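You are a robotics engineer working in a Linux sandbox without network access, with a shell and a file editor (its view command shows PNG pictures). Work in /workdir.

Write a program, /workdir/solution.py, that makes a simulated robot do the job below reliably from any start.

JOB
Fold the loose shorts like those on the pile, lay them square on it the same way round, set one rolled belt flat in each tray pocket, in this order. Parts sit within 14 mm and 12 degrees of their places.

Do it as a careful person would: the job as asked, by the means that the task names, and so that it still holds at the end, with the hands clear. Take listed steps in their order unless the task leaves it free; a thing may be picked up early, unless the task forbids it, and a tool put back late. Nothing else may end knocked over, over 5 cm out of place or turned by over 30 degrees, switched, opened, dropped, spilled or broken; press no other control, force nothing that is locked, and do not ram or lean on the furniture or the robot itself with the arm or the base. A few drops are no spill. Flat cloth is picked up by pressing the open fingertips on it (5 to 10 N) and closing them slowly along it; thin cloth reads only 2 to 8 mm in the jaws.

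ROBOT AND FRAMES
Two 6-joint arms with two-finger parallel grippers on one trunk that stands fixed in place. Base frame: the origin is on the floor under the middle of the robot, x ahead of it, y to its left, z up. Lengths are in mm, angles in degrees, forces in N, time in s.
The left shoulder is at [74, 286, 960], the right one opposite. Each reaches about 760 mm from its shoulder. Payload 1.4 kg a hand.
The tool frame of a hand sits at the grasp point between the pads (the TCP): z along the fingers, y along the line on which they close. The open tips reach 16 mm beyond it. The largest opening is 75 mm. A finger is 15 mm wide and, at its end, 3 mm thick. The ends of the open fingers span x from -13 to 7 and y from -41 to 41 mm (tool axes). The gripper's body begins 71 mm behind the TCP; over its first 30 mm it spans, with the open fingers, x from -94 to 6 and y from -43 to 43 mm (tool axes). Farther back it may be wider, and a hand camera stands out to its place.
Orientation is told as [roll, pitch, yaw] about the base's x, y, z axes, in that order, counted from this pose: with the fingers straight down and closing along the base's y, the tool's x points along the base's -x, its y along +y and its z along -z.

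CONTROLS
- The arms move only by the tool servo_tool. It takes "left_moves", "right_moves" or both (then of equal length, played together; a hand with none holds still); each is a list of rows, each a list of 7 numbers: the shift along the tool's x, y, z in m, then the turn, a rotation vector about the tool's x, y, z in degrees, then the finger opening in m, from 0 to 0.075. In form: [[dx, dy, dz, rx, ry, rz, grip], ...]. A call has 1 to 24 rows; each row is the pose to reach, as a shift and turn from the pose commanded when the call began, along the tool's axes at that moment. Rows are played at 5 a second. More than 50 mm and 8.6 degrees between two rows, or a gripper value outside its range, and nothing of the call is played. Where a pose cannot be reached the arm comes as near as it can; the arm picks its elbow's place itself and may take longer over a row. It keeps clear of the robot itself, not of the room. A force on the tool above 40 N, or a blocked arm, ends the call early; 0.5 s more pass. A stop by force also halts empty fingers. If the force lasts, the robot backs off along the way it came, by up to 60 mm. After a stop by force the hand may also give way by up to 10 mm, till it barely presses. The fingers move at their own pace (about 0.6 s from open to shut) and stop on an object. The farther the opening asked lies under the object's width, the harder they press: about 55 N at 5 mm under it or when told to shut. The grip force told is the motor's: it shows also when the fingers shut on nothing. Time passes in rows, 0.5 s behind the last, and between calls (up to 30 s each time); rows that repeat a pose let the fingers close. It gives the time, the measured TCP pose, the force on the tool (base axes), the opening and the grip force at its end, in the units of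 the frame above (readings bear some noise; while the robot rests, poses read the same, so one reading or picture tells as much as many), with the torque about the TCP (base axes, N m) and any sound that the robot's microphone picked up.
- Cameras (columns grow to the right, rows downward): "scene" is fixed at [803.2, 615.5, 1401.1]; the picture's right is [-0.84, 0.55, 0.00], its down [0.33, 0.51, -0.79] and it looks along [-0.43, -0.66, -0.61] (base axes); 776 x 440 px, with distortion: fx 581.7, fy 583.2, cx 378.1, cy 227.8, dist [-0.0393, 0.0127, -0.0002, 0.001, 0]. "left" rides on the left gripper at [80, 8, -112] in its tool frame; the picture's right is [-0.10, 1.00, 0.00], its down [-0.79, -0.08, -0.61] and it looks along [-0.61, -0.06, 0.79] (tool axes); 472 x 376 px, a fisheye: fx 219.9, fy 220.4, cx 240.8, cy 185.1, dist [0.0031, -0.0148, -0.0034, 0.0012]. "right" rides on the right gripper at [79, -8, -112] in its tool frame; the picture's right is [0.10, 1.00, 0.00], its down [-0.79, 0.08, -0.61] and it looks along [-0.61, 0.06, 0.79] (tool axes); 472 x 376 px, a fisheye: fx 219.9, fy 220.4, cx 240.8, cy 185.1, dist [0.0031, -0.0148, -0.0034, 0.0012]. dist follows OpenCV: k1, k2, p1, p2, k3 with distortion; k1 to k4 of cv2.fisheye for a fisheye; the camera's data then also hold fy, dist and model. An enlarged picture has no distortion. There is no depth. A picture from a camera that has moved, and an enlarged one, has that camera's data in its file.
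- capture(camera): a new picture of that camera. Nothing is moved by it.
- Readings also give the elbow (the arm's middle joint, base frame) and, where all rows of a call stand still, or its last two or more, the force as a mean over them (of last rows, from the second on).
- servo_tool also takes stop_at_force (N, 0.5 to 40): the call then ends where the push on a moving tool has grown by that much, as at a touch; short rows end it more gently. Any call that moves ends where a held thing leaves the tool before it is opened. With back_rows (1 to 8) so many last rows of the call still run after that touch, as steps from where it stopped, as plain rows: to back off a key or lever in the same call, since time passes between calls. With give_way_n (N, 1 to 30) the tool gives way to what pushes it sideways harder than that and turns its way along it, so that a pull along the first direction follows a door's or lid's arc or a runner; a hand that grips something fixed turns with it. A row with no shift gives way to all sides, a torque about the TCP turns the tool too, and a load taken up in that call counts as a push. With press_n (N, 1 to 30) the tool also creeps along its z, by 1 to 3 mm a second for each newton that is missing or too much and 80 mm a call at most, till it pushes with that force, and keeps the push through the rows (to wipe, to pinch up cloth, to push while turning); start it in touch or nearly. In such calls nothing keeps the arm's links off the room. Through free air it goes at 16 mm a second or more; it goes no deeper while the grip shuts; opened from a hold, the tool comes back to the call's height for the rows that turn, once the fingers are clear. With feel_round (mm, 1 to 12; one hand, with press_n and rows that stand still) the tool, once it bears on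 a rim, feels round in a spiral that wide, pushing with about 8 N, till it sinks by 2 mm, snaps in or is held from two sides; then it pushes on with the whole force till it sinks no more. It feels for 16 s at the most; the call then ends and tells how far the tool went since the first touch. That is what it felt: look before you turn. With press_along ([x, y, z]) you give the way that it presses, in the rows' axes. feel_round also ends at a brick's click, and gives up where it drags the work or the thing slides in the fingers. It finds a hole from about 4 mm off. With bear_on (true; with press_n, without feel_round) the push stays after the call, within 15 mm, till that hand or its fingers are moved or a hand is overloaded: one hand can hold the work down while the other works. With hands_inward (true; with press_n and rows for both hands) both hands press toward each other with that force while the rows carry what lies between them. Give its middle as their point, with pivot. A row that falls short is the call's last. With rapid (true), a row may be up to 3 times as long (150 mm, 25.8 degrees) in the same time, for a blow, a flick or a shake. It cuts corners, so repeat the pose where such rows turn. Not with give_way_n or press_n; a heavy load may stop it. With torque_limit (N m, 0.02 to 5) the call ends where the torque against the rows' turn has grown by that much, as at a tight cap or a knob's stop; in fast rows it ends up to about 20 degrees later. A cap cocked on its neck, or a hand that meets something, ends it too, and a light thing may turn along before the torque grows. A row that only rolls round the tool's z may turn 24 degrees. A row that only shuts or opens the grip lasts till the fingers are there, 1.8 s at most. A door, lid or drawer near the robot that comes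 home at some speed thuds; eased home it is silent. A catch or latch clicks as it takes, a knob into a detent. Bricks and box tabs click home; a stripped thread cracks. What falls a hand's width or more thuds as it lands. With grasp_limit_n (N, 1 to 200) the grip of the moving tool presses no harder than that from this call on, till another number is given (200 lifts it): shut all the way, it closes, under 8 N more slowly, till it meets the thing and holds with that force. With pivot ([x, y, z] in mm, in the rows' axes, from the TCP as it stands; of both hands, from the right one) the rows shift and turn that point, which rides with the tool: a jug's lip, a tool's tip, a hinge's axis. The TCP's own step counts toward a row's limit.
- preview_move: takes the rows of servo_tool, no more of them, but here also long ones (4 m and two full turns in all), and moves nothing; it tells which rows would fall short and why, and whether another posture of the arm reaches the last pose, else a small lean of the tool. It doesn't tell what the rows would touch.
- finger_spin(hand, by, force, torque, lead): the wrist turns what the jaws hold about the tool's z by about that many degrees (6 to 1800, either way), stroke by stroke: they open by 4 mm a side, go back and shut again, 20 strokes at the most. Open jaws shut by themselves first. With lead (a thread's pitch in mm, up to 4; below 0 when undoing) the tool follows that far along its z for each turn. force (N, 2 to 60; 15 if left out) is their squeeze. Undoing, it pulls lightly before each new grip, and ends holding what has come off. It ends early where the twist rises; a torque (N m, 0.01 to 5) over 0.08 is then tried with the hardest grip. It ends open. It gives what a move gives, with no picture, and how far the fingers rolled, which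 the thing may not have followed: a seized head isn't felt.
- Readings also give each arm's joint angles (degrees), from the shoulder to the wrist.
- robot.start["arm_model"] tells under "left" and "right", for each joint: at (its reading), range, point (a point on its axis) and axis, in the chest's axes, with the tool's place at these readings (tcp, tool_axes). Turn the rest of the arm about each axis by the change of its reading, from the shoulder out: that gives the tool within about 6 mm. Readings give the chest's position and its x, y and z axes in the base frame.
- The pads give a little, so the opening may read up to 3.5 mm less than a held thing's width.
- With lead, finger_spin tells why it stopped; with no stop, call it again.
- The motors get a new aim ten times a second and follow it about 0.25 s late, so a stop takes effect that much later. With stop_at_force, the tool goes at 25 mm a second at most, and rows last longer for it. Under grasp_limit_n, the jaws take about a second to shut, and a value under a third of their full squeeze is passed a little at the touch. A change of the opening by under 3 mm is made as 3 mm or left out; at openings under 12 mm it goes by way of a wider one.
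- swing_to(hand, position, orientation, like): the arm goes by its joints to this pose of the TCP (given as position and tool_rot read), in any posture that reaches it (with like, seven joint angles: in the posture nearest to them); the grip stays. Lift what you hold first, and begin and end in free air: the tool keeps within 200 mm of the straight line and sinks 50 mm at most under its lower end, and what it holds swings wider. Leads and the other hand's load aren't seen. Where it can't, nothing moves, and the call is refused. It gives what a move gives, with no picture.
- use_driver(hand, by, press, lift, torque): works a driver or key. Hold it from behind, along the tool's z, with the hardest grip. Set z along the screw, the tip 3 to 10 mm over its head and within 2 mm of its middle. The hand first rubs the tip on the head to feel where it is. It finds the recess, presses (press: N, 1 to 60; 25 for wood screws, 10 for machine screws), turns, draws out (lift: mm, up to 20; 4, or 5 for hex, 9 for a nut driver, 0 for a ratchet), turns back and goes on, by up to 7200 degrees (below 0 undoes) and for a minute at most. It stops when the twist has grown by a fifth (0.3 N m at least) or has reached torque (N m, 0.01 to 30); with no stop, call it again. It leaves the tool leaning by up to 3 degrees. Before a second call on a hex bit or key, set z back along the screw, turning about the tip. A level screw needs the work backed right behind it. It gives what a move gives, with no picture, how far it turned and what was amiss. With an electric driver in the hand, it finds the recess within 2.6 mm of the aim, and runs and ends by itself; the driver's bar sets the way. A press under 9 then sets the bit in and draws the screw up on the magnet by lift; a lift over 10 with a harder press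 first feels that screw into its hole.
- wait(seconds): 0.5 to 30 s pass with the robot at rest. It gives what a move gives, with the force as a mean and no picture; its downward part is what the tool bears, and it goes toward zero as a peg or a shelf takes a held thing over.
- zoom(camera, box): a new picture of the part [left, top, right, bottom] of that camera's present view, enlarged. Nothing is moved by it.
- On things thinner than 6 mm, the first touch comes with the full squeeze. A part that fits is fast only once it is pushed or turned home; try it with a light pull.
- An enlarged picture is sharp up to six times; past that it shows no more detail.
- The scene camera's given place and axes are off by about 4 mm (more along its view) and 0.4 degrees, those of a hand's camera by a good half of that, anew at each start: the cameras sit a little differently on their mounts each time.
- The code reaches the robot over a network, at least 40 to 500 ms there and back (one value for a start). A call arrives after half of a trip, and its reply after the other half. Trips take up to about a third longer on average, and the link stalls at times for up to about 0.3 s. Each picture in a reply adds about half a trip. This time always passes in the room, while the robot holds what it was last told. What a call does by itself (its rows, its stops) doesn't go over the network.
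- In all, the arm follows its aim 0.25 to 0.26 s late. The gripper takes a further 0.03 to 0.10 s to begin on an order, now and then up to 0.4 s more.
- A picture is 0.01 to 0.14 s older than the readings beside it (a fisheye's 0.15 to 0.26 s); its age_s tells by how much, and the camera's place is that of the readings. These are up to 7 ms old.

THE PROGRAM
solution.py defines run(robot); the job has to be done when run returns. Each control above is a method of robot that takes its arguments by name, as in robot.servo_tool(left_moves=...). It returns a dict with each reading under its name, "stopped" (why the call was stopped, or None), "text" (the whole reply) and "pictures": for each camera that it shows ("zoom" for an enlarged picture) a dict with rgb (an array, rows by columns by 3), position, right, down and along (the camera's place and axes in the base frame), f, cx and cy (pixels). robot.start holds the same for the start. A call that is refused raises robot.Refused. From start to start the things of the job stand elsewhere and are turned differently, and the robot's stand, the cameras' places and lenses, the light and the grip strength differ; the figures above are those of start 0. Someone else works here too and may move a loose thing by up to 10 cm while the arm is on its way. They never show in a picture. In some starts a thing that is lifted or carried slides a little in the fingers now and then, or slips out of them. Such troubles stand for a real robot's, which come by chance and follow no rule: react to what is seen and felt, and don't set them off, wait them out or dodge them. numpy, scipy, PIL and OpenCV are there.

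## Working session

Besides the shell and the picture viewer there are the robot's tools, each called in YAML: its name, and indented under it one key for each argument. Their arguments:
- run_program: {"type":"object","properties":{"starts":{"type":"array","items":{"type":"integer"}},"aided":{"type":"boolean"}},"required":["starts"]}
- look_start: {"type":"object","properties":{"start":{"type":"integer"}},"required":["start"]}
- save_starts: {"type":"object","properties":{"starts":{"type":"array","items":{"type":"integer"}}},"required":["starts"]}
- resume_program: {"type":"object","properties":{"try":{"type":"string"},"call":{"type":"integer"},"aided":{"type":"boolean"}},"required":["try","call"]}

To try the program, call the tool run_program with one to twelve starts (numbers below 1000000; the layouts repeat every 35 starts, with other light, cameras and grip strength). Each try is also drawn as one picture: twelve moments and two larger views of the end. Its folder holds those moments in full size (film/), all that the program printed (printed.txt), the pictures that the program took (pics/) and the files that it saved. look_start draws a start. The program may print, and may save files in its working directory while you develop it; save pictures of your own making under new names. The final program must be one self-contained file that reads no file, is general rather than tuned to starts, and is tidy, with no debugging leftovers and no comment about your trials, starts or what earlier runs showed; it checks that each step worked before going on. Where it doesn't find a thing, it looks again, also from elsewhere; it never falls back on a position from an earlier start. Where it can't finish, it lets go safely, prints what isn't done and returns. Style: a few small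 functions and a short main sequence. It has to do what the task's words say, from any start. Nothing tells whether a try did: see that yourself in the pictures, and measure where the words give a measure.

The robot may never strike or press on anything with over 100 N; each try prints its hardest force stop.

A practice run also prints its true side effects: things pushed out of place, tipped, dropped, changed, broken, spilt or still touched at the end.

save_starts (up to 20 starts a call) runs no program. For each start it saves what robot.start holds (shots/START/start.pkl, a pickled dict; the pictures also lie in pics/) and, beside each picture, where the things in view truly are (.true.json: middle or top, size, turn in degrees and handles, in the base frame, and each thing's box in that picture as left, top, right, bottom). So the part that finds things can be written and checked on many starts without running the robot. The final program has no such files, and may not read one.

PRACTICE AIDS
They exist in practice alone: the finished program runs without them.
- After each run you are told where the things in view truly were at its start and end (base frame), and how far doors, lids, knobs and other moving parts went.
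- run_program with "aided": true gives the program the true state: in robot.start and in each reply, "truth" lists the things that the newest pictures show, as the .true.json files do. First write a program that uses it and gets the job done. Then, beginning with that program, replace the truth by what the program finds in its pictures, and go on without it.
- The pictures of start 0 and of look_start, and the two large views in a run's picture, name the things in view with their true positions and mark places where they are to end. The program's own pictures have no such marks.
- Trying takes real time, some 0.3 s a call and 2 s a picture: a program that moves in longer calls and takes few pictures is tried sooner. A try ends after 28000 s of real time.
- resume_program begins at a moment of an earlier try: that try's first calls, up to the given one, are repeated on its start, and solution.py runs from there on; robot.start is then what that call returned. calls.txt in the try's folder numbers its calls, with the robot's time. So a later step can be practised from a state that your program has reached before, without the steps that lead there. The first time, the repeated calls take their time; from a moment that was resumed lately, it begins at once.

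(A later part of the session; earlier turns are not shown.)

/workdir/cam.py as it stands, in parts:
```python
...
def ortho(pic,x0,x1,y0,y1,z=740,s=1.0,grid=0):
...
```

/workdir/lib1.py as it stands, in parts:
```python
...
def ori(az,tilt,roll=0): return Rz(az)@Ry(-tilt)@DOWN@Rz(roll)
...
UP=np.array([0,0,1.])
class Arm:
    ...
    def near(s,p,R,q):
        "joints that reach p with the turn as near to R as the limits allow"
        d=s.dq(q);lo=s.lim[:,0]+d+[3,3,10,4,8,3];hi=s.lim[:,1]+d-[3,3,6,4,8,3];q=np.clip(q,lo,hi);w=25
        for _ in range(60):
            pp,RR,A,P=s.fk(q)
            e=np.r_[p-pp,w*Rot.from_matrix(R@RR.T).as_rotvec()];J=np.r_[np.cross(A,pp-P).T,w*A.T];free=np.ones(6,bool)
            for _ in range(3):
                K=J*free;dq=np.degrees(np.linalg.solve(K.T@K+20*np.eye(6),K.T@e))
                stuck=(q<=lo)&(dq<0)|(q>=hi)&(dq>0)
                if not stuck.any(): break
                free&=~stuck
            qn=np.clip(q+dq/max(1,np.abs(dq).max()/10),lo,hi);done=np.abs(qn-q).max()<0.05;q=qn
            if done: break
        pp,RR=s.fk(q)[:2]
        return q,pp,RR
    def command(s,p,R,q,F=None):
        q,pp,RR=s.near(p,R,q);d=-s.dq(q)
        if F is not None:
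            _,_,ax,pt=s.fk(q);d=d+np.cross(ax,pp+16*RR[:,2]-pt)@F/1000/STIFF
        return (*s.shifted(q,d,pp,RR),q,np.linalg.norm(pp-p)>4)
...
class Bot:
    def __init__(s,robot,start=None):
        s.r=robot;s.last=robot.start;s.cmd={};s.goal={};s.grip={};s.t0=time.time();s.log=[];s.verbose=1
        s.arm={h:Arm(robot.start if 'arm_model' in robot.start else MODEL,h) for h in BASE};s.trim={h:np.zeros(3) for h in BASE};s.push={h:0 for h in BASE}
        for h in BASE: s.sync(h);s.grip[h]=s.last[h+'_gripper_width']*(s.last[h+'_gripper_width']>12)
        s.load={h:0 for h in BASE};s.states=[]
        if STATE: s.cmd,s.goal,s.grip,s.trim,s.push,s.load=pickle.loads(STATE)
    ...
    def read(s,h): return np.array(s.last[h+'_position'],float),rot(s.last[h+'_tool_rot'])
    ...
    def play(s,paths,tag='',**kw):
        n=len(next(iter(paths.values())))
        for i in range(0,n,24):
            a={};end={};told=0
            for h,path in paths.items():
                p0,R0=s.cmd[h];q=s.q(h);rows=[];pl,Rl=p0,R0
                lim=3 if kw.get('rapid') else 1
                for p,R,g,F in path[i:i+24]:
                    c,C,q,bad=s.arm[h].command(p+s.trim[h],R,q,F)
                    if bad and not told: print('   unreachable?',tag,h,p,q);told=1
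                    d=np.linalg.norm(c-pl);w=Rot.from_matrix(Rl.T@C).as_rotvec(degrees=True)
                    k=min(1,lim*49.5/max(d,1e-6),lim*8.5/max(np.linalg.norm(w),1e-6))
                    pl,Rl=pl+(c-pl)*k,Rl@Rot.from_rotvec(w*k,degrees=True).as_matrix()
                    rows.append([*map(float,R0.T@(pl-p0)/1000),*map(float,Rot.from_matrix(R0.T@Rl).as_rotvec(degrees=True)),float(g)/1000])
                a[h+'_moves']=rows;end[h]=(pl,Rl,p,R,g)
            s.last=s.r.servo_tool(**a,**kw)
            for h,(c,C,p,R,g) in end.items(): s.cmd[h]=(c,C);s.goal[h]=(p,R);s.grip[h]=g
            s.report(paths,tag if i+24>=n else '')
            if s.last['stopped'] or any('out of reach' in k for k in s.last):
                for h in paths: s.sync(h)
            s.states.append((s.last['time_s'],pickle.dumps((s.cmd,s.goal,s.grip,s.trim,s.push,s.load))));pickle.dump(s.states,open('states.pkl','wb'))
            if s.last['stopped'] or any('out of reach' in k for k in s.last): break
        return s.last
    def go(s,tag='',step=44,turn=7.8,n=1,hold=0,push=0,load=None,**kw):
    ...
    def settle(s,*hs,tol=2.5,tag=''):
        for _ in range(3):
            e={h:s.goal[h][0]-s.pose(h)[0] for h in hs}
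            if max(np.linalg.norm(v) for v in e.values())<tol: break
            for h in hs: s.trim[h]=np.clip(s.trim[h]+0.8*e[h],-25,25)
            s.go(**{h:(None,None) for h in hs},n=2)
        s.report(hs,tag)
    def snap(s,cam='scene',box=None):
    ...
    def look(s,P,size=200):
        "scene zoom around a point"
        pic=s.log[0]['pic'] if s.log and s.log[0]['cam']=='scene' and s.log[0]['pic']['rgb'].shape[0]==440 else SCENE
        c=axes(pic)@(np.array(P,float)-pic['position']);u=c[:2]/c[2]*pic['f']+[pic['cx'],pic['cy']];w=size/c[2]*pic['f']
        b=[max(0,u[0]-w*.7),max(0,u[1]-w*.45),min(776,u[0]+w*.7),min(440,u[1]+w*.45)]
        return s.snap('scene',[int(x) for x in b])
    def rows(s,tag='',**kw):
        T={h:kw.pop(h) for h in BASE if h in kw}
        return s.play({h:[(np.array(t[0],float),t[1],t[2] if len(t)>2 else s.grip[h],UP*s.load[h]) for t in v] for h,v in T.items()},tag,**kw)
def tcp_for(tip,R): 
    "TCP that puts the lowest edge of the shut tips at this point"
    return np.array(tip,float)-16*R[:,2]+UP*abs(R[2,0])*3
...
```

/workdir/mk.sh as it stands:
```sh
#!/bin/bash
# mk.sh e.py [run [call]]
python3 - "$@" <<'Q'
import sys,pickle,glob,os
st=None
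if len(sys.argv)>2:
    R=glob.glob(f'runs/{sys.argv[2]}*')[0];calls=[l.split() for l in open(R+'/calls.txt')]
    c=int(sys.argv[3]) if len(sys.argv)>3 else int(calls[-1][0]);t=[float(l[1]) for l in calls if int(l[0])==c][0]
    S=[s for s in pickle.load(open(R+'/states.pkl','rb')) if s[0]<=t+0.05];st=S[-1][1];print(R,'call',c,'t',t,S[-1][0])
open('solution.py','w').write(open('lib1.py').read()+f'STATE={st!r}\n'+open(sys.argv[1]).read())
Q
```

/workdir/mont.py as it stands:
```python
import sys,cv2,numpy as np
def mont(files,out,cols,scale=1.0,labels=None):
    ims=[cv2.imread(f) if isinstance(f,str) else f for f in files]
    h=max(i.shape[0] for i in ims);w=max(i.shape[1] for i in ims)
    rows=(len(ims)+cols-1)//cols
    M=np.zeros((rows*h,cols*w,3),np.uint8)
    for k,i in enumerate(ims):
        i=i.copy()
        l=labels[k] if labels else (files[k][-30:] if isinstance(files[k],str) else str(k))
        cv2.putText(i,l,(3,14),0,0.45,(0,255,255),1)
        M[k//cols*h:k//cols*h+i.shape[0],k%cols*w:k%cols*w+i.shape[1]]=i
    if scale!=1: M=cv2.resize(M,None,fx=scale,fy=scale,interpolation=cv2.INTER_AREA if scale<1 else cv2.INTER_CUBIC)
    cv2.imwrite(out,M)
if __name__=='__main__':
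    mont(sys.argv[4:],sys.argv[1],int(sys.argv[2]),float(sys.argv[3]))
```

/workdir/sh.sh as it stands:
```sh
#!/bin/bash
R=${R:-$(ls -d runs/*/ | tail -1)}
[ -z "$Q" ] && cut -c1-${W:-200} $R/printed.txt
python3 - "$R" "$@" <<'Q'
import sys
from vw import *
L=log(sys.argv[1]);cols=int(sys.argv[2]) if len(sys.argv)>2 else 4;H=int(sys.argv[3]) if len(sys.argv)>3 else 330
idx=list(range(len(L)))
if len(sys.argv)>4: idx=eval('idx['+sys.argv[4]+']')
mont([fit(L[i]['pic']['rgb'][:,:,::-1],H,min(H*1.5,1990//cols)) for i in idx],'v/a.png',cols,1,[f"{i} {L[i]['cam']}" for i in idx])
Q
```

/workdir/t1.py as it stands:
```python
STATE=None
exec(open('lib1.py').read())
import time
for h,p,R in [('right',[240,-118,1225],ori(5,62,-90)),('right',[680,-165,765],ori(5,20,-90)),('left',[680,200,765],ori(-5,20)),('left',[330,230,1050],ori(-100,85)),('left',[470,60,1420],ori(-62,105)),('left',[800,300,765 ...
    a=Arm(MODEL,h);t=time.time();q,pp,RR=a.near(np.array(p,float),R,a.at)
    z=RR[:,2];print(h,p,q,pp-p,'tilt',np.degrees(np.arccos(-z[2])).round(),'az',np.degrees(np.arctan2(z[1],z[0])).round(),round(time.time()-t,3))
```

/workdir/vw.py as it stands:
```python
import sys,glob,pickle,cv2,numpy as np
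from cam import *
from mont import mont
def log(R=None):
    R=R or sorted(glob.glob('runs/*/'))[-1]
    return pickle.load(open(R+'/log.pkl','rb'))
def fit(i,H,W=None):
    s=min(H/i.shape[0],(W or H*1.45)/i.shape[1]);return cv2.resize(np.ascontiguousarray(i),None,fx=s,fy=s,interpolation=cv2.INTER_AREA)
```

resume_program:
  try: "022_start5"
  call: 24
  aided: true

```text
start 5: the program ran to its end; ended at 77 s after 13 calls; force stops 0; side effects: none; picture: runs/024_start5/film.png
truly, at the start (base frame, mm): blue work shorts middle [489.0, 44.0, 773.0], its own corners (two of the hem, then the upper outer ends) [[443.0, 60.0, 741.0], [441.0, -54.0, 741.0], [548.0, -76.0, 747.0], [583.0, 44.0, 742.0]], the middle of its top edge [511.0, -30.0, 741.0], 18% lying open; orange tray middle [680.0, -356.0, 751.0], turned -85.0 degrees; rolled belt middle [352.0, -369.0, 758.0], turned -151.0 degrees; rolled belt middle [323.0, -481.0, 758.0], turned -66.0 degrees; rolled belt middle [530.0, -169.0, 758.0], turned -95.0 degrees; rolled belt middle [359.0, -256.0, 758.0], turned -165.0 degrees; clip body middle [320.0, -560.0, 759.0], turned -86.0 degrees; clip body middle [405.0, -564.0, 759.0], turned -97.0 degrees; clip body middle [490.0, -568.0, 759.0], turned -81.0 degrees; lot tag middle [565.0, -560.0, 759.0], turned -82.0 degrees
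truly, at the end (base frame, mm): blue work shorts middle [454.0, 19.0, 744.0], its own corners (two of the hem, then the upper outer ends) [[218.0, 289.0, 755.0], [228.0, -270.0, 755.0], [686.0, -165.0, 754.0], [677.0, 196.0, 744.0]], the middle of its top edge [673.0, 20.0, 742.0], 92% lying open; orange tray middle [680.0, -356.0, 751.0], turned -85.0 degrees; rolled belt middle [352.0, -369.0, 758.0], turned -151.0 degrees; rolled belt middle [323.0, -481.0, 758.0], turned -66.0 degrees; rolled belt middle [519.0, -452.0, 758.0], turned -128.0 degrees; rolled belt middle [428.0, -453.0, 758.0], turned 165.0 degrees; folded work shorts middle [532.0, 429.0, 764.0], turned -93.0 degrees; folded work shorts middle [523.0, 420.0, 748.0], turned -95.0 degrees; clip body middle [405.0, -564.0, 759.0], turned -97.0 degrees; clip body middle [490.0, -568.0, 759.0], turned -81.0 degrees; clip body middle [320.0, -560.0, 759.0], turned -86.0 degrees; lot tag middle [565.0, -560.0, 759.0], turned -82.0 degrees
   T [[540, 15, 978], [392, 39, 774], [393, -17, 1093], [466, 48, 1430]] neck [448.0, -17.0, 1245.0] open 0.12 top 1444.0
in t=56.6 r p=[ 398.9  -12.7 1107.2] e=[-5.7  2.1  0.4] re=[0.1 0.5 0. ] F=[-3.8, -2.6, -3.3] w=72.8 q=[ 42  -3 100  19  96   4]
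   T [[539, 24, 977], [401, 15, 775], [396, -23, 1093], [466, 48, 1431]] neck [456.0, -21.0, 1246.0] open 0.12 top 1444.0
   T [[549, 27, 978], [397, 36, 774], [405, -26, 1092], [466, 48, 1431]] neck [457.0, -19.0, 1245.0] open 0.12 top 1444.0
shut t=60.1 r p=[ 400.8  -12.  1109.3] e=[-3.8  2.7  2.6] re=[0.4 0.2 0.1] F=[-1.4, -0.3, 0.5] w=1.8 q=[ 42  -3 100  19  96   4]
S2 t=64.5 l p=[ 198.7  192.  1233.9] e=[-1.3 -6.  -1.1] re=[-2.8  0.4 -2.2] F=[3.7, -0.3, -3.8] w=2.6 q=[ 86 -38  86  82 151  41]
S2 t=64.5 r p=[ 198.4 -150.9 1237.4] e=[-1.6  7.1  2.4] re=[ 4.7 -2.   5.6] F=[3.3, 1.0, -0.8] w=1.8 q=[ 99 -25  88  82 160 -17]
laid t=69.8 l p=[693.7 189.9 787.9] e=[13.7 -8.1 25.9] re=[-2.1 -6.8 -0.4] F=[-8.2, 0.7, 3.6] w=2.6 q=[ 9 80 20 39 86 -5]
laid t=69.8 r p=[ 673.7 -145.2  766.7] e=[-6.3 12.8  4.7] re=[1.1 0.4 0.5] F=[-4.3, -0.4, 1.4] w=1.8 q=[ 18  76  36  38  91 -70]
away t=75.0 l p=[456.3 326.9 997.1] e=[ 6.3 -3.1 -2.9] re=[ 0.1 -0.4  0.3] F=[5.4, 0.7, 1.2] w=24.7 q=[ -5  12  86  54  80 -23]
away t=75.0 r p=[ 420.8 -330.7 1002.3] e=[ 0.8 -0.7  2.3] re=[ 0.4 -0.2  0.1] F=[5.2, 0.4, 2.7] w=24.7 q=[ -2  14  83  71  83 -60]
   T [[218, 289, 755], [228, -270, 755], [686, -165, 754], [677, 196, 744]] neck [673.0, 20.0, 742.0] open 0.92 top 767.0
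```

```bash
cd /workdir; Q=1 ./sh.sh 3 400
```

```text
(no output)
```

View /workdir/v/a.png

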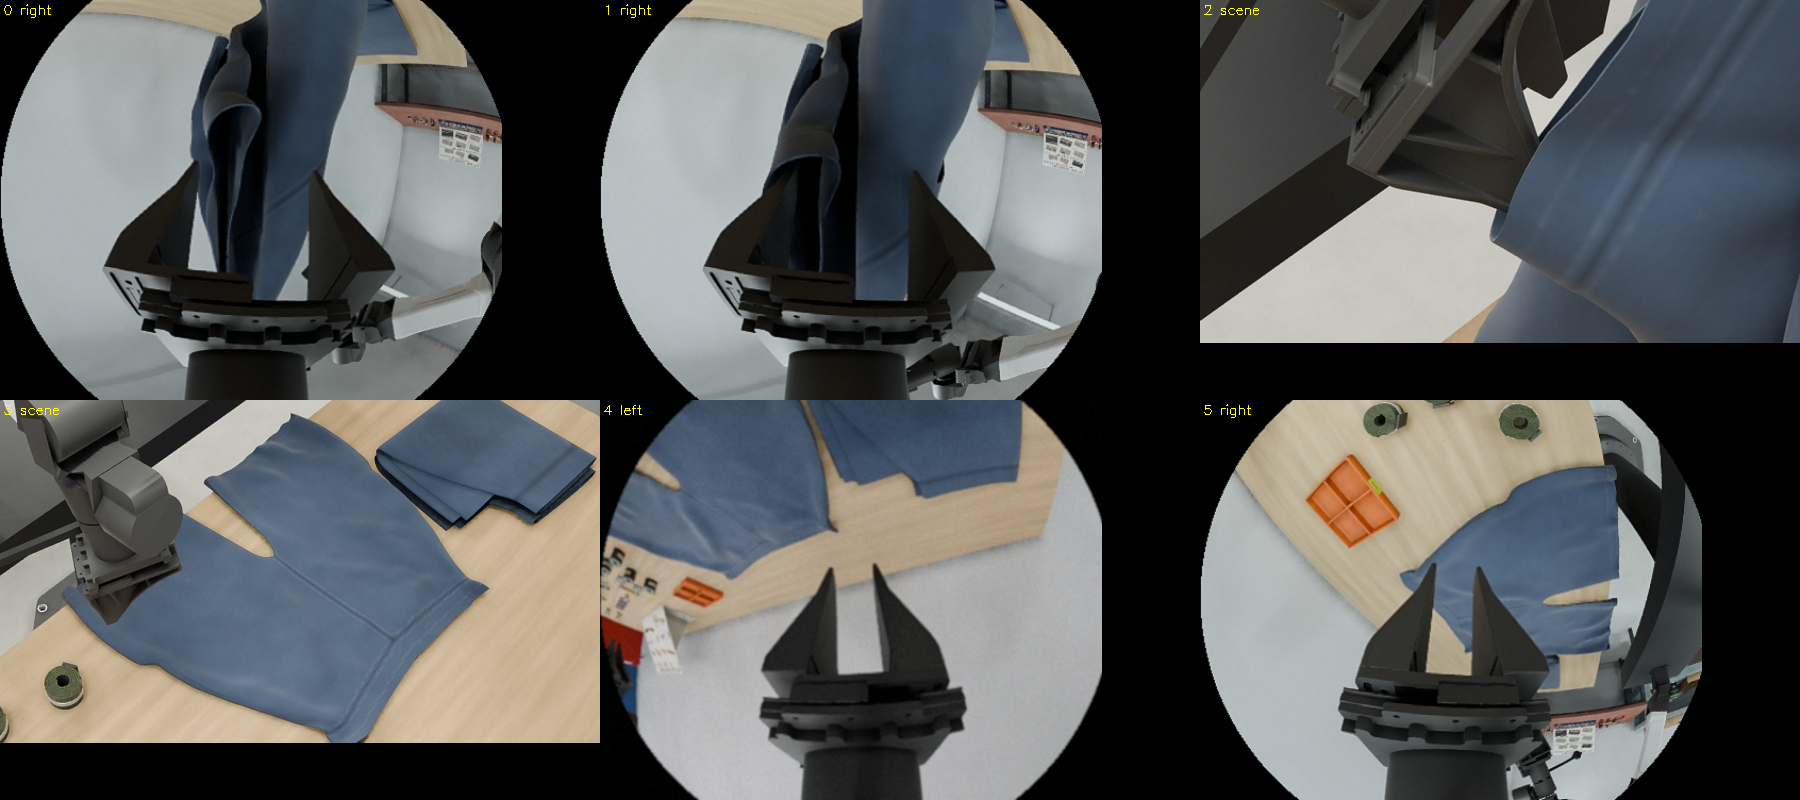

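```bash
cd /workdir; python3 - <<'E'
from vw import *
L=log('runs/024_start5')
o=ortho(L[-3]['pic'],180,720,-300,330,742,1.0,50);o2=ortho(L[-1]['pic'],180,720,-300,330,742,1.0,50);o3=ortho(L[-2]['pic'],180,720,-300,330,742,1.0,50)
mont([o,o2,o3],'v/a.png',3,1)
E
```

```text
(no output)
```

View /workdir/v/a.png

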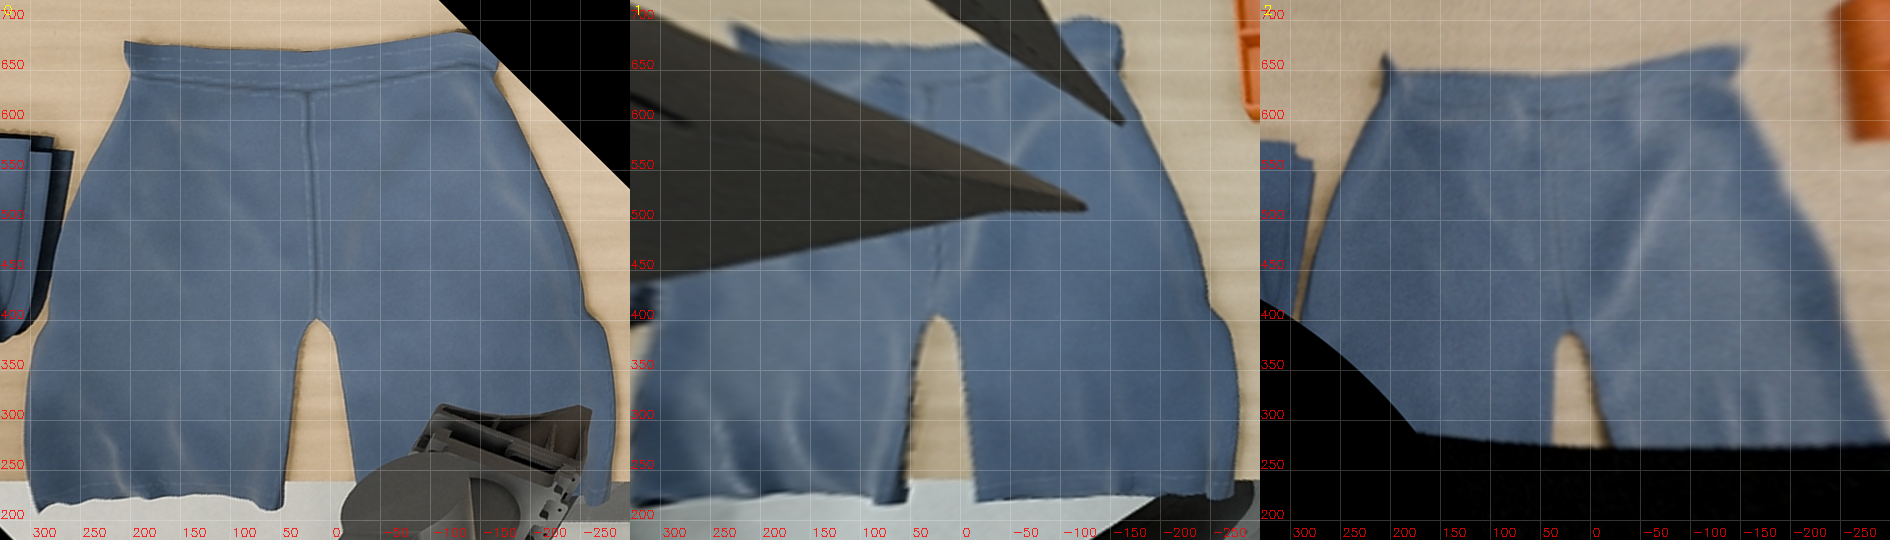

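```bash
cd /workdir; cat >> lib1.py <<'E'
def pinch2(b,T,force=7,rows=7,watch=None):
    "T: hand -> (tip,R,opening)"
    P={h:tcp_for(t[0],t[1]) for h,t in T.items()}
    b.go(**{h:[(P[h]+UP*110,T[h][1],T[h][2]),(P[h]+UP*25,None)] for h in T},hold=1);b.settle(*T)
    b.go(**{h:(P[h]-UP*4,None) for h in T},n=4);b.go(**{h:(None,None) for h in T},n=7,push=force,tag='press')
    if watch: watch()
    b.go(**{h:(None,None,0) for h in T},n=rows,hold=2,push=force,tag='pinch')
    if watch: watch()
    b.go(**{h:(P[h]+UP*15,None) for h in T},n=4)
    for h in T: b.trim[h][:]=0
E
cat > e14.py <<'E'
def run(robot):
    b=Bot(robot)
    M=[664,20,741];C=[402,15,741]
    RM=ori(0,42);RC=ori(0,5)
    pinch2(b,dict(left=(M,RM,50),right=(C,RC,56)),watch=lambda:(b.look(M,120),b.look(C,120)))
    b.go(left=([650,20,900],ori(-10,55)),right=([390,15,900],ori(0,20)),load=1,step=25,tag='up');b.look([500,20,800],450)
    b.go(left=([620,20,1090],ori(-20,70)),right=([360,15,1090],ori(0,40)),load=1.8,step=30,hold=4,tag='up');b.look([450,20,950],450)
    b.go(left=[([520,150,1090],ori(-20,60,45)),([400,200,1090],ori(-20,45,90))],right=[([360,-55,1090],ori(20,40,45)),([400,-60,1090],ori(20,45,90))],step=25,hold=4,tag='turn');b.look([400,20,950],450)
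    b.snap('left');b.snap('right')
E
./mk.sh e14.py 024
```

```text
runs/024_start5 call 37 t 76.4 75.0
```

resume_program:
  try: "024_start5"
  call: 37
  aided: true

```text
start 5: the program ran to its end; ended at 101 s after 18 calls; force stops 0; side effects: none; picture: runs/025_start5/film.png
truly, at the start (base frame, mm): blue work shorts middle [489.0, 44.0, 773.0], its own corners (two of the hem, then the upper outer ends) [[443.0, 60.0, 741.0], [441.0, -54.0, 741.0], [548.0, -76.0, 747.0], [583.0, 44.0, 742.0]], the middle of its top edge [511.0, -30.0, 741.0], 18% lying open; orange tray middle [680.0, -356.0, 751.0], turned -85.0 degrees; rolled belt middle [352.0, -369.0, 758.0], turned -151.0 degrees; rolled belt middle [323.0, -481.0, 758.0], turned -66.0 degrees; rolled belt middle [530.0, -169.0, 758.0], turned -95.0 degrees; rolled belt middle [359.0, -256.0, 758.0], turned -165.0 degrees; clip body middle [320.0, -560.0, 759.0], turned -86.0 degrees; clip body middle [405.0, -564.0, 759.0], turned -97.0 degrees; clip body middle [490.0, -568.0, 759.0], turned -81.0 degrees; lot tag middle [565.0, -560.0, 759.0], turned -82.0 degrees
truly, at the end (base frame, mm): blue work shorts middle [454.0, 19.0, 744.0], its own corners (two of the hem, then the upper outer ends) [[218.0, 289.0, 755.0], [228.0, -270.0, 755.0], [686.0, -165.0, 754.0], [677.0, 196.0, 744.0]], the middle of its top edge [673.0, 20.0, 742.0], 92% lying open; orange tray middle [680.0, -356.0, 751.0], turned -85.0 degrees; rolled belt middle [352.0, -369.0, 758.0], turned -151.0 degrees; rolled belt middle [323.0, -481.0, 758.0], turned -66.0 degrees; rolled belt middle [519.0, -452.0, 758.0], turned -128.0 degrees; rolled belt middle [428.0, -453.0, 758.0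], turned 165.0 degrees; folded work shorts middle [532.0, 429.0, 764.0], turned -93.0 degrees; folded work shorts middle [523.0, 420.0, 748.0], turned -95.0 degrees
rm can: row 3 (row 3: the arm would meet the other arm; short by 15.0 mm and 0.0 degrees)']
press t=82.8 l p=[597.8  73.8 785.7] e=[-31.8  11.  -49.2] re=[ 3.3  8.5 -0.4] F=[8.7, -3.9, -1.2] w=50.4 q=[ 25  64  49  35 101  14]
press t=82.8 r p=[396.4 -32.  801.2] e=[ -6.5  -3.3 -20.8] re=[-1.2  1.6  0.1] F=[1.2, 0.3, 1.0] w=55.9 q=[38 48 75 51 94 22]
   T [[218, 289, 755], [228, -270, 755], [686, -165, 754], [677, 196, 744]] neck [673.0, 20.0, 742.0] open 0.92 top 767.0
pinch t=86.9 l p=[595.4  75.7 781.2] e=[-34.2  12.9 -53.7] re=[ 3.4  9.2 -0.4] F=[3.3, -0.7, 0.0] w=0.0 q=[ 25  64  50  35 101  14]
pinch t=86.9 r p=[395.8 -32.3 798.7] e=[ -7.2  -3.6 -23.3] re=[-1.7  1.7  0.1] F=[0.9, 0.2, 0.4] w=0.0 q=[38 49 75 51 95 22]
   !! stopped in row 1 (left hand): the arm was blocked (arm near the other arm); the commanded pose is now the measured one ['left hand out of reach, approached as far as the arm can: row 1 (row 1: the arm would meet the other arm; short by 12.0 mm and 1.0 degrees)', 'right hand out of reach, approached as far as the arm can: row 1 (row 1: the arm would meet the other arm; short by 8.0 mm and 0.0 degrees)', 'stopped in row 1 (left hand): the arm was blocked (arm near the other arm); the commanded pose is now the measured one']
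up t=90.1 l p=[597.4  74.6 783.1] e=[ -52.6   54.6 -116.9] re=[ 6.  25.2  4.3] F=[11.2, -4.6, -1.2] w=0.0 q=[ 25  64  50  35 101  14]
up t=90.1 r p=[395.1 -31.5 798.7] e=[   5.1  -46.5 -101.3] re=[-3.7 13.9 16.9] F=[4.5, 3.9, -0.3] w=0.0 q=[38 49 75 51 95 22]
   !! None ['left hand out of reach, approached as far as the arm can: row 1 (row 1: the arm would meet the other arm; short by 19.0 mm and 3.0 degrees)', 'right hand out of reach, approached as far as the arm can: row 1 (row 1: the arm would meet the other arm; short by 16.0 mm and 3.0 degrees)']
up t=91.7 l p=[597.2  73.7 782.6] e=[ -22.8   53.7 -307.4] re=[11.5 39.3 13.9] F=[3.5, -1.1, -0.1] w=0.0 q=[ 25  64  50  35 101  14]
up t=91.7 r p=[392.5 -27.  827.3] e=[  32.5  -42.  -262.7] re=[-5.9 30.3 14.5] F=[6.3, 4.9, -0.1] w=0.0 q=[39 44 78 51 96 25]
   !! None ['left hand out of reach, approached as far as the arm can: row 1 (row 1: the arm would meet the other arm; short by 29.0 mm and 4.0 degrees)']
turn t=99.0 l p=[ 400.1  197.4 1102.6] e=[ 0.1 -2.6 12.6] re=[-1.4 -3.6  0.2] F=[-0.4, -0.1, 0.2] w=0.0 q=[ 26 -22 113  37  95 -86]
turn t=99.0 r p=[ 403.7  -53.4 1104.3] e=[ 3.7  6.6 14.3] re=[ 1.7 -2.1  0.1] F=[0.7, 0.5, 1.1] w=0.0 q=[ 33  -4  98  41 100 101]
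```

```bash
cd /workdir; Q=1 ./sh.sh 4 330
```

```text
(no output)
```

View /workdir/v/a.png

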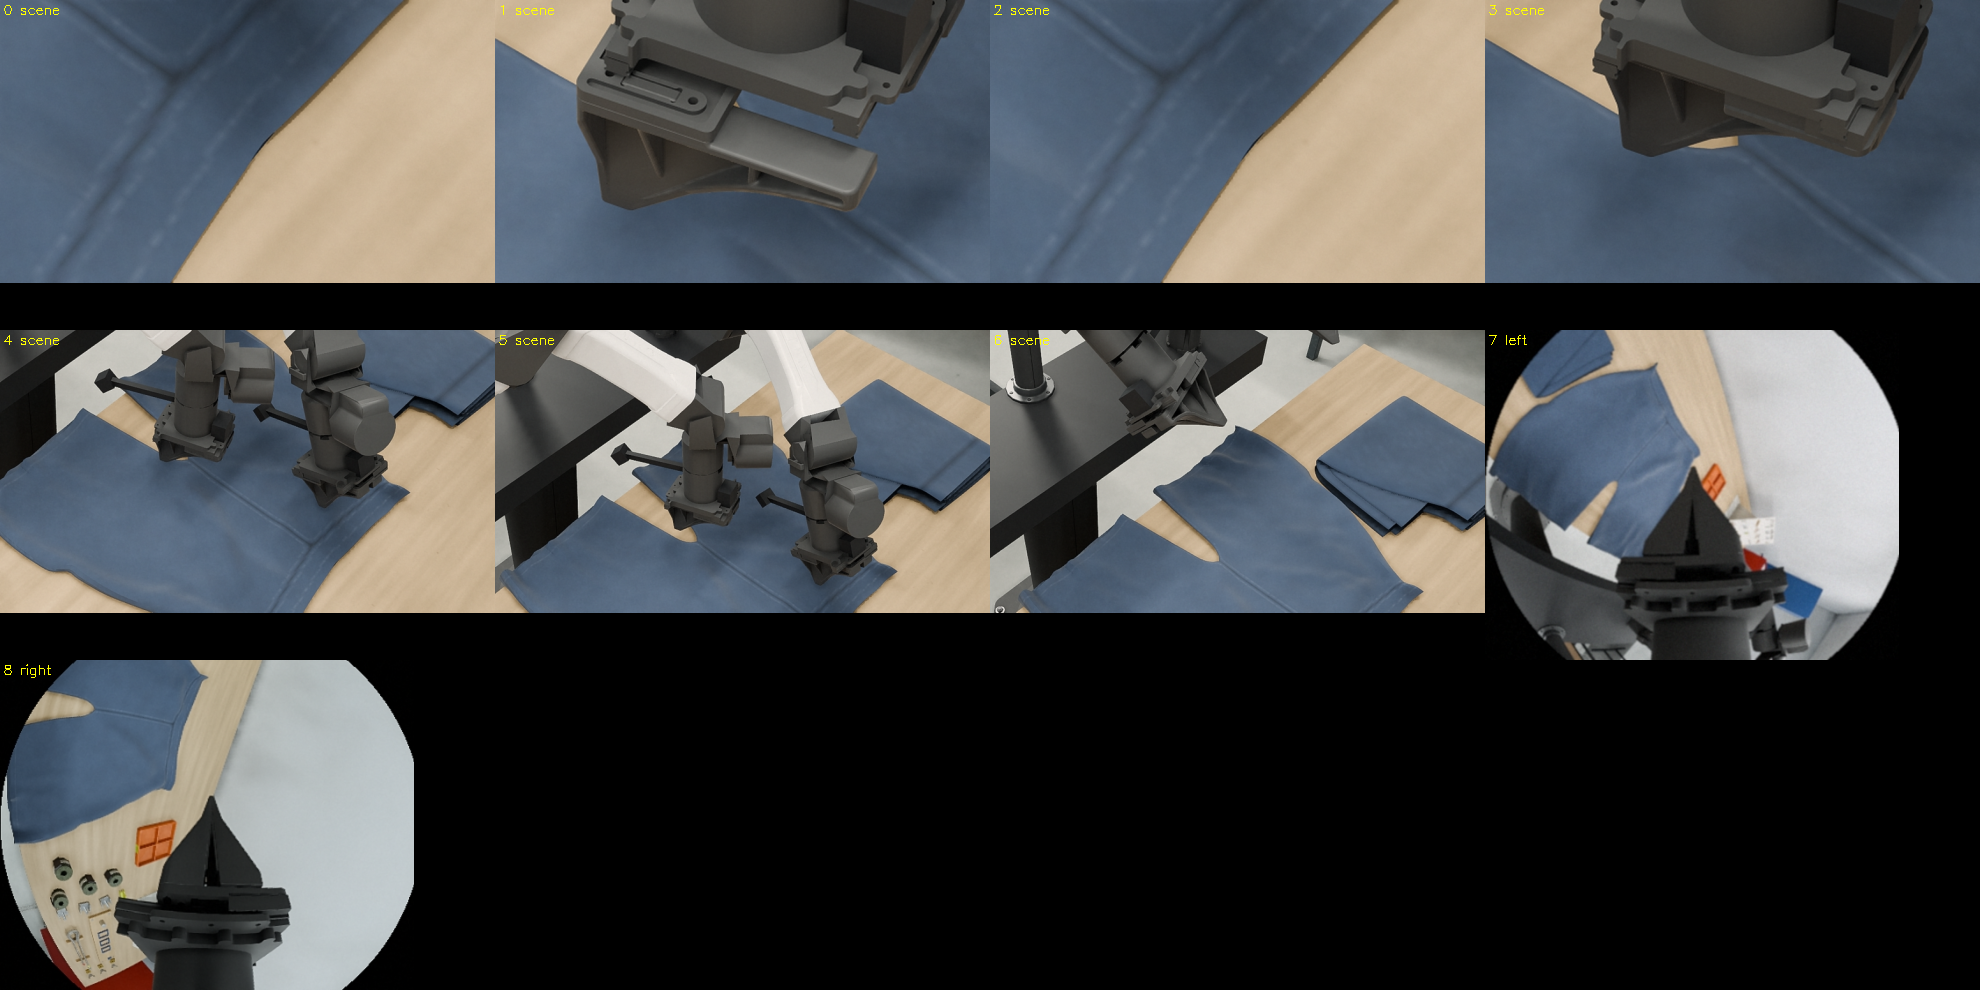

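```bash
cd /workdir; python3 - <<'E'
s=open('lib1.py').read()
s=s.replace("""            if s.last['stopped'] or any('out of reach' in k for k in s.last): break
""","""            if s.last['stopped'] or any('out of reach' in k for k in s.last):
                if s.strict: s.snap('scene');raise SystemExit
                break
""").replace("s.verbose=1","s.verbose=1;s.strict=1")
open('lib1.py','w').write(s)
E
sed -i 's/RC=ori(0,5)/RC=ori(0,42)/; s/right=(\[390,15,900\],ori(0,20))/right=([390,15,900],ori(15,50))/; s/right=(\[360,15,1090\],ori(0,40))/right=([360,15,1090],ori(25,55))/' e14.py; ./mk.sh e14.py 024
```

```text
runs/024_start5 call 37 t 76.4 75.0
```

resume_program:
  try: "024_start5"
  call: 37
  aided: true

```text
start 5: the program ran to its end; ended at 81 s after 2 calls; force stops 0; side effects: none; picture: runs/026_start5/film.png
truly, at the start (base frame, mm): blue work shorts middle [489.0, 44.0, 773.0], its own corners (two of the hem, then the upper outer ends) [[443.0, 60.0, 741.0], [441.0, -54.0, 741.0], [548.0, -76.0, 747.0], [583.0, 44.0, 742.0]], the middle of its top edge [511.0, -30.0, 741.0], 18% lying open; orange tray middle [680.0, -356.0, 751.0], turned -85.0 degrees; rolled belt middle [352.0, -369.0, 758.0], turned -151.0 degrees; rolled belt middle [323.0, -481.0, 758.0], turned -66.0 degrees; rolled belt middle [530.0, -169.0, 758.0], turned -95.0 degrees; rolled belt middle [359.0, -256.0, 758.0], turned -165.0 degrees; clip body middle [320.0, -560.0, 759.0], turned -86.0 degrees; clip body middle [405.0, -564.0, 759.0], turned -97.0 degrees; clip body middle [490.0, -568.0, 759.0], turned -81.0 degrees; lot tag middle [565.0, -560.0, 759.0], turned -82.0 degrees
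truly, at the end (base frame, mm): blue work shorts middle [454.0, 19.0, 744.0], its own corners (two of the hem, then the upper outer ends) [[218.0, 289.0, 755.0], [228.0, -270.0, 755.0], [686.0, -165.0, 754.0], [677.0, 196.0, 744.0]], the middle of its top edge [673.0, 20.0, 742.0], 92% lying open; orange tray middle [680.0, -356.0, 751.0], turned -85.0 degrees; rolled belt middle [352.0, -369.0, 758.0], turned -151.0 degrees; rolled belt middle [323.0, -481.0, 758.0], turned -66.0 degrees; rolled belt middle [519.0, -452.0, 758.0], turned -128.0 degrees; rolled belt middle [428.0, -453.0, 758.0], turned 165.0 degrees; folded work shorts middle [523.0, 420.0, 748.0], turned -95.0 degrees; folded work shorts middle [532.0, 429.0, 764.0], turned -93.0 degrees
   !! None ['left hand out of reach, approached as far as the arm can: row 9 (row 9: the arm would meet the other arm; short by 16.0 mm and 2.0 degrees)', 'right hand out of reach, approached as far as the arm can: row 9 (row 9: the arm would meet the other arm; short by 10.0 mm and 2.0 degrees)']
   T [[218, 289, 755], [228, -270, 755], [686, -165, 754], [677, 196, 744]] neck [673.0, 20.0, 742.0] open 0.92 top 767.0
```

```bash
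cd /workdir; Q=1 ./sh.sh 4 330
```

```text
(no output)
```

View /workdir/v/a.png

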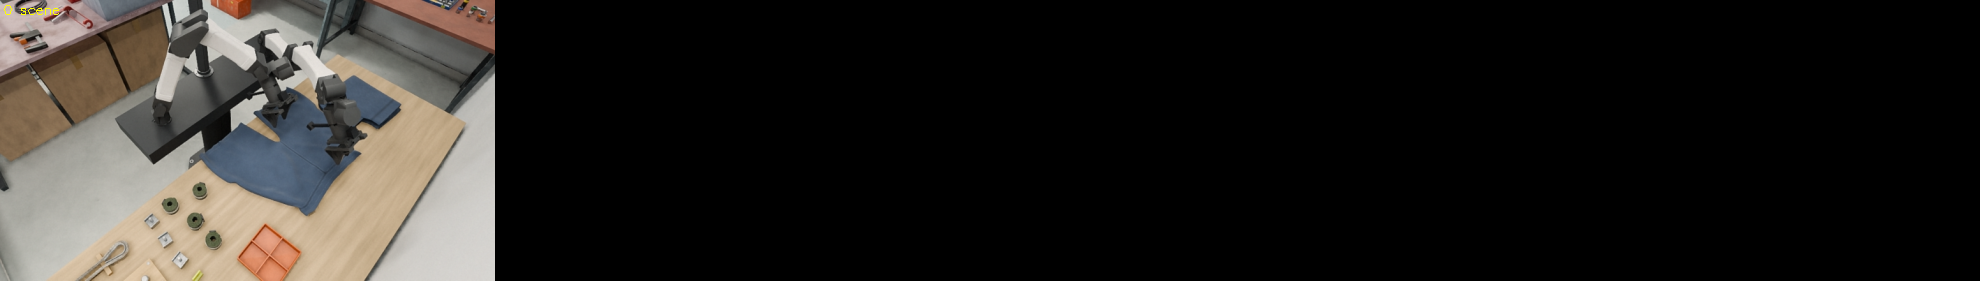

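```bash
cd /workdir; cat >> lib1.py <<'E'
def can(b,**T):
    a={}
    for h,v in T.items():
        p0,R0=b.cmd[h];q=b.q(h);rows=[]
        for p,R in (v if isinstance(v,list) else [v]):
            c,C,q,bad=b.arm[h].command(np.array(p,float),R,q)
            rows.append([*map(float,R0.T@(c-p0)/1000),*map(float,Rot.from_matrix(R0.T@C).as_rotvec(degrees=True)),0.04])
        a[h+'_moves']=rows
    return b.r.preview_move(**a)['text']
E
cat > e15.py <<'E'
def run(robot):
    b=Bot(robot)
    M=np.array([655,20,755]);C=np.array([398,15,755]);first=1
    for al,tl in ((0,42),(-15,42),(-30,42)):
        o=[]
        for ar,tr,rr in ((0,0,0),(0,20,0),(20,20,0),(20,40,0),(40,20,0),(40,40,0),(60,20,0),(60,40,0),(90,25,0),(50,25,50)):
            t=can(b,left=[(M+UP*100,ori(al,tl)),(M,ori(al,tl))],right=[(C+UP*100,ori(ar,tr,rr)),(C,ori(ar,tr,rr))])
            if first: print(t[:400]);first=0
            o.append(f"{(ar,tr,rr)}:{'X' if 'meet' in t else 'r' if 'short' in t else 'ok'}")
        print(al,' '.join(o))
    print(t[:400])
E
./mk.sh e15.py 024
```

```text
runs/024_start5 call 37 t 76.4 75.0
```

resume_program:
  try: "024_start5"
  call: 37

```text
start 5: the program ran to its end; ended at 88 s after 30 calls; force stops 0; side effects: none; picture: runs/027_start5/film.png
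truly, at the start (base frame, mm): blue work shorts middle [489.0, 44.0, 773.0], its own corners (two of the hem, then the upper outer ends) [[443.0, 60.0, 741.0], [441.0, -54.0, 741.0], [548.0, -76.0, 747.0], [583.0, 44.0, 742.0]], the middle of its top edge [511.0, -30.0, 741.0], 18% lying open; orange tray middle [680.0, -356.0, 751.0], turned -85.0 degrees; rolled belt middle [352.0, -369.0, 758.0], turned -151.0 degrees; rolled belt middle [323.0, -481.0, 758.0], turned -66.0 degrees; rolled belt middle [530.0, -169.0, 758.0], turned -95.0 degrees; rolled belt middle [359.0, -256.0, 758.0], turned -165.0 degrees; clip body middle [320.0, -560.0, 759.0], turned -86.0 degrees; clip body middle [405.0, -564.0, 759.0], turned -97.0 degrees; clip body middle [490.0, -568.0, 759.0], turned -81.0 degrees; lot tag middle [565.0, -560.0, 759.0], turned -82.0 degrees
truly, at the end (base frame, mm): blue work shorts middle [454.0, 19.0, 744.0], its own corners (two of the hem, then the upper outer ends) [[218.0, 289.0, 755.0], [228.0, -270.0, 755.0], [686.0, -165.0, 754.0], [677.0, 196.0, 744.0]], the middle of its top edge [673.0, 20.0, 742.0], 92% lying open; orange tray middle [680.0, -356.0, 751.0], turned -85.0 degrees; rolled belt middle [352.0, -369.0, 758.0], turned -151.0 degrees; rolled belt middle [323.0, -481.0, 758.0], turned -66.0 degrees; rolled belt middle [519.0, -452.0, 758.0], turned -128.0 degrees; rolled belt middle [428.0, -453.0, 758.0], turned 165.0 degrees; folded work shorts middle [532.0, 429.0, 764.0], turned -93.0 degrees; folded work shorts middle [523.0, 420.0, 748.0], turned -95.0 degrees; clip body middle [405.0, -564.0, 759.0], turned -97.0 degrees; clip body middle [490.0, -568.0, 759.0], turned -81.0 degrees; clip body middle [320.0,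 -560.0, 759.0], turned -86.0 degrees; lot tag middle [565.0, -560.0, 759.0], turned -82.0 degrees
left hand would fall short: row 1 (row 1: the arm would meet the other arm; short by 58.0 mm and 4.0 degrees; another posture of the arm reaches the last pose)
right hand would fall short: row 1 (row 1: the arm would meet the other arm; short by 53.0 mm and 9.0 degrees; another posture of the arm reaches the last pose)
0 (0, 0, 0):X (0, 20, 0):X (20, 20, 0):X (20, 40, 0):ok (40, 20, 0):X (40, 40, 0):ok (60, 20, 0):X (60, 40, 0):ok (90, 25, 0):X (50, 25, 50):ok
-15 (0, 0, 0):ok (0, 20, 0):X (20, 20, 0):X (20, 40, 0):ok (40, 20, 0):ok (40, 40, 0):ok (60, 20, 0):ok (60, 40, 0):ok (90, 25, 0):ok (50, 25, 50):ok
-30 (0, 0, 0):X (0, 20, 0):X (20, 20, 0):X (20, 40, 0):ok (40, 20, 0):ok (40, 40, 0):ok (60, 20, 0):ok (60, 40, 0):ok (90, 25, 0):ok (50, 25, 50):ok
every row is in reach
```

```bash
cd /workdir; cat > e14.py <<'E'
def run(robot):
    b=Bot(robot)
    M=[664,20,741];C=[408,15,741]
    RM=ori(-10,40);RC=ori(28,40)
    pinch2(b,dict(left=(M,RM,50),right=(C,RC,50)),watch=lambda:(b.look(M,120),b.look(C,120)))
    b.go(left=([650,20,900],ori(-20,55)),right=([395,15,900],ori(40,55)),load=1,step=25,tag='up');b.look([500,20,800],450)
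    b.go(left=([600,90,1090],ori(-25,70)),right=([385,-40,1090],ori(40,65)),load=1.8,step=30,hold=4,tag='up');b.look([450,20,950],450)
    b.go(left=([400,200,1090],ori(-30,55,45)),right=([400,-52,1090],ori(40,55,0)),step=25,hold=4,tag='turn');b.look([400,20,950],450)
    b.snap('left');b.snap('right')
E
./mk.sh e14.py 024
```

```text
runs/024_start5 call 37 t 76.4 75.0
```

resume_program:
  try: "024_start5"
  call: 37
  aided: true

```text
start 5: the program ran to its end; ended at 81 s after 2 calls; force stops 0; side effects: none; picture: runs/028_start5/film.png
truly, at the start (base frame, mm): blue work shorts middle [489.0, 44.0, 773.0], its own corners (two of the hem, then the upper outer ends) [[443.0, 60.0, 741.0], [441.0, -54.0, 741.0], [548.0, -76.0, 747.0], [583.0, 44.0, 742.0]], the middle of its top edge [511.0, -30.0, 741.0], 18% lying open; orange tray middle [680.0, -356.0, 751.0], turned -85.0 degrees; rolled belt middle [352.0, -369.0, 758.0], turned -151.0 degrees; rolled belt middle [323.0, -481.0, 758.0], turned -66.0 degrees; rolled belt middle [530.0, -169.0, 758.0], turned -95.0 degrees; rolled belt middle [359.0, -256.0, 758.0], turned -165.0 degrees; clip body middle [320.0, -560.0, 759.0], turned -86.0 degrees; clip body middle [405.0, -564.0, 759.0], turned -97.0 degrees; clip body middle [490.0, -568.0, 759.0], turned -81.0 degrees; lot tag middle [565.0, -560.0, 759.0], turned -82.0 degrees
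truly, at the end (base frame, mm): blue work shorts middle [454.0, 19.0, 744.0], its own corners (two of the hem, then the upper outer ends) [[218.0, 289.0, 755.0], [228.0, -270.0, 755.0], [686.0, -165.0, 754.0], [677.0, 196.0, 744.0]], the middle of its top edge [673.0, 20.0, 742.0], 92% lying open; orange tray middle [680.0, -356.0, 751.0], turned -85.0 degrees; rolled belt middle [352.0, -369.0, 758.0], turned -151.0 degrees; rolled belt middle [323.0, -481.0, 758.0], turned -66.0 degrees; rolled belt middle [519.0, -452.0, 758.0], turned -128.0 degrees; rolled belt middle [428.0, -453.0, 758.0], turned 165.0 degrees; folded work shorts middle [523.0, 420.0, 748.0], turned -95.0 degrees; folded work shorts middle [532.0, 429.0, 764.0], turned -93.0 degrees
   !! None ['left hand out of reach, approached as far as the arm can: row 9 (row 9: the arm is stretched; short by 11.0 mm and 1.0 degrees)']
   T [[218, 289, 755], [228, -270, 755], [686, -165, 754], [677, 196, 744]] neck [673.0, 20.0, 742.0] open 0.92 top 767.0
```

```bash
cd /workdir; Q=1 ./sh.sh 4 330
```

```text
(no output)
```

View /workdir/v/a.png

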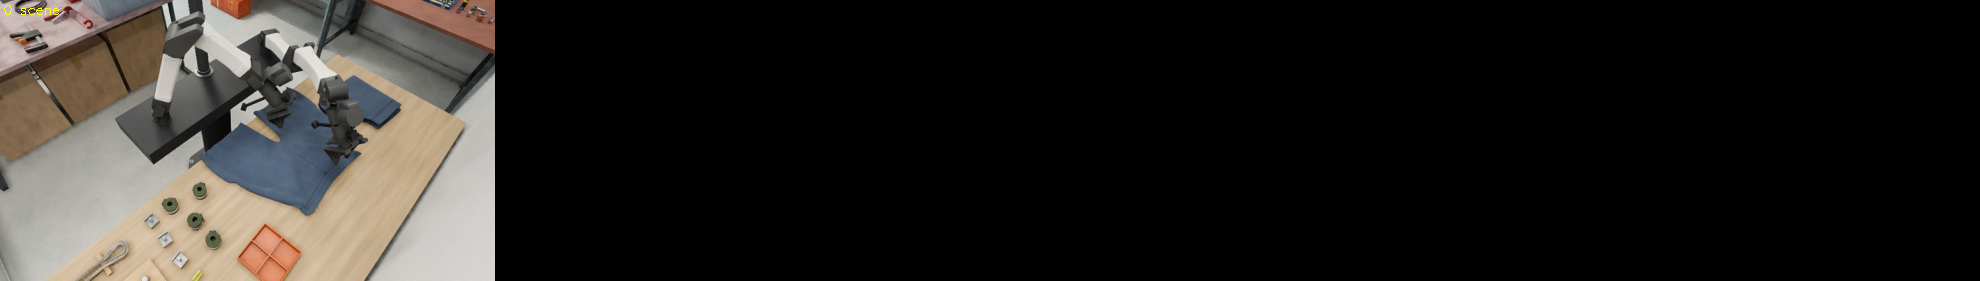

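```bash
cd /workdir; sed -i 's/d+\[3,3,10,4,8,3\]/d+[3,3,25,4,8,3]/' lib1.py; python3 t1.py; sed -i 's/RM=ori(-10,40)/RM=ori(-12,43)/' e14.py; ./mk.sh e14.py 024
```

```text
right [240, -118, 1225] [ 82.7 -12.6  81.3  81.9 150.1 -31.5] [ 0.2 -0.  -0.1] tilt 64.0 az 8.0 0.005
right [680, -165, 765] [ 17.1  80.3  29.   43.9  93.5 -80.4] [-0.3 -0.1 -0. ] tilt 27.0 az 9.0 0.003
left [680, 200, 765] [ 9.3 81.1 25.1 40.7 91.4  3.9] [-0.6  0.1 -0. ] tilt 33.0 az -7.0 0.003
left [330, 230, 1050] [ -17.2   -2.2  109.3   86.5   16.4 -108.1] [ 0.3 -1.  -0.3] tilt 74.0 az -77.0 0.004
left [470, 60, 1420] [15.  16.4 42.1 10.1 45.1 15.5] [ 0. -0.  0.] tilt 105.0 az -62.0 0.003
left [800, 300, 765] [ 1.2 91.1 25.1 -3.  95.4  0.5] [-6.4 -0.1  1.6] tilt 67.0 az 5.0 0.014
runs/024_start5 call 37 t 76.4 75.0
```

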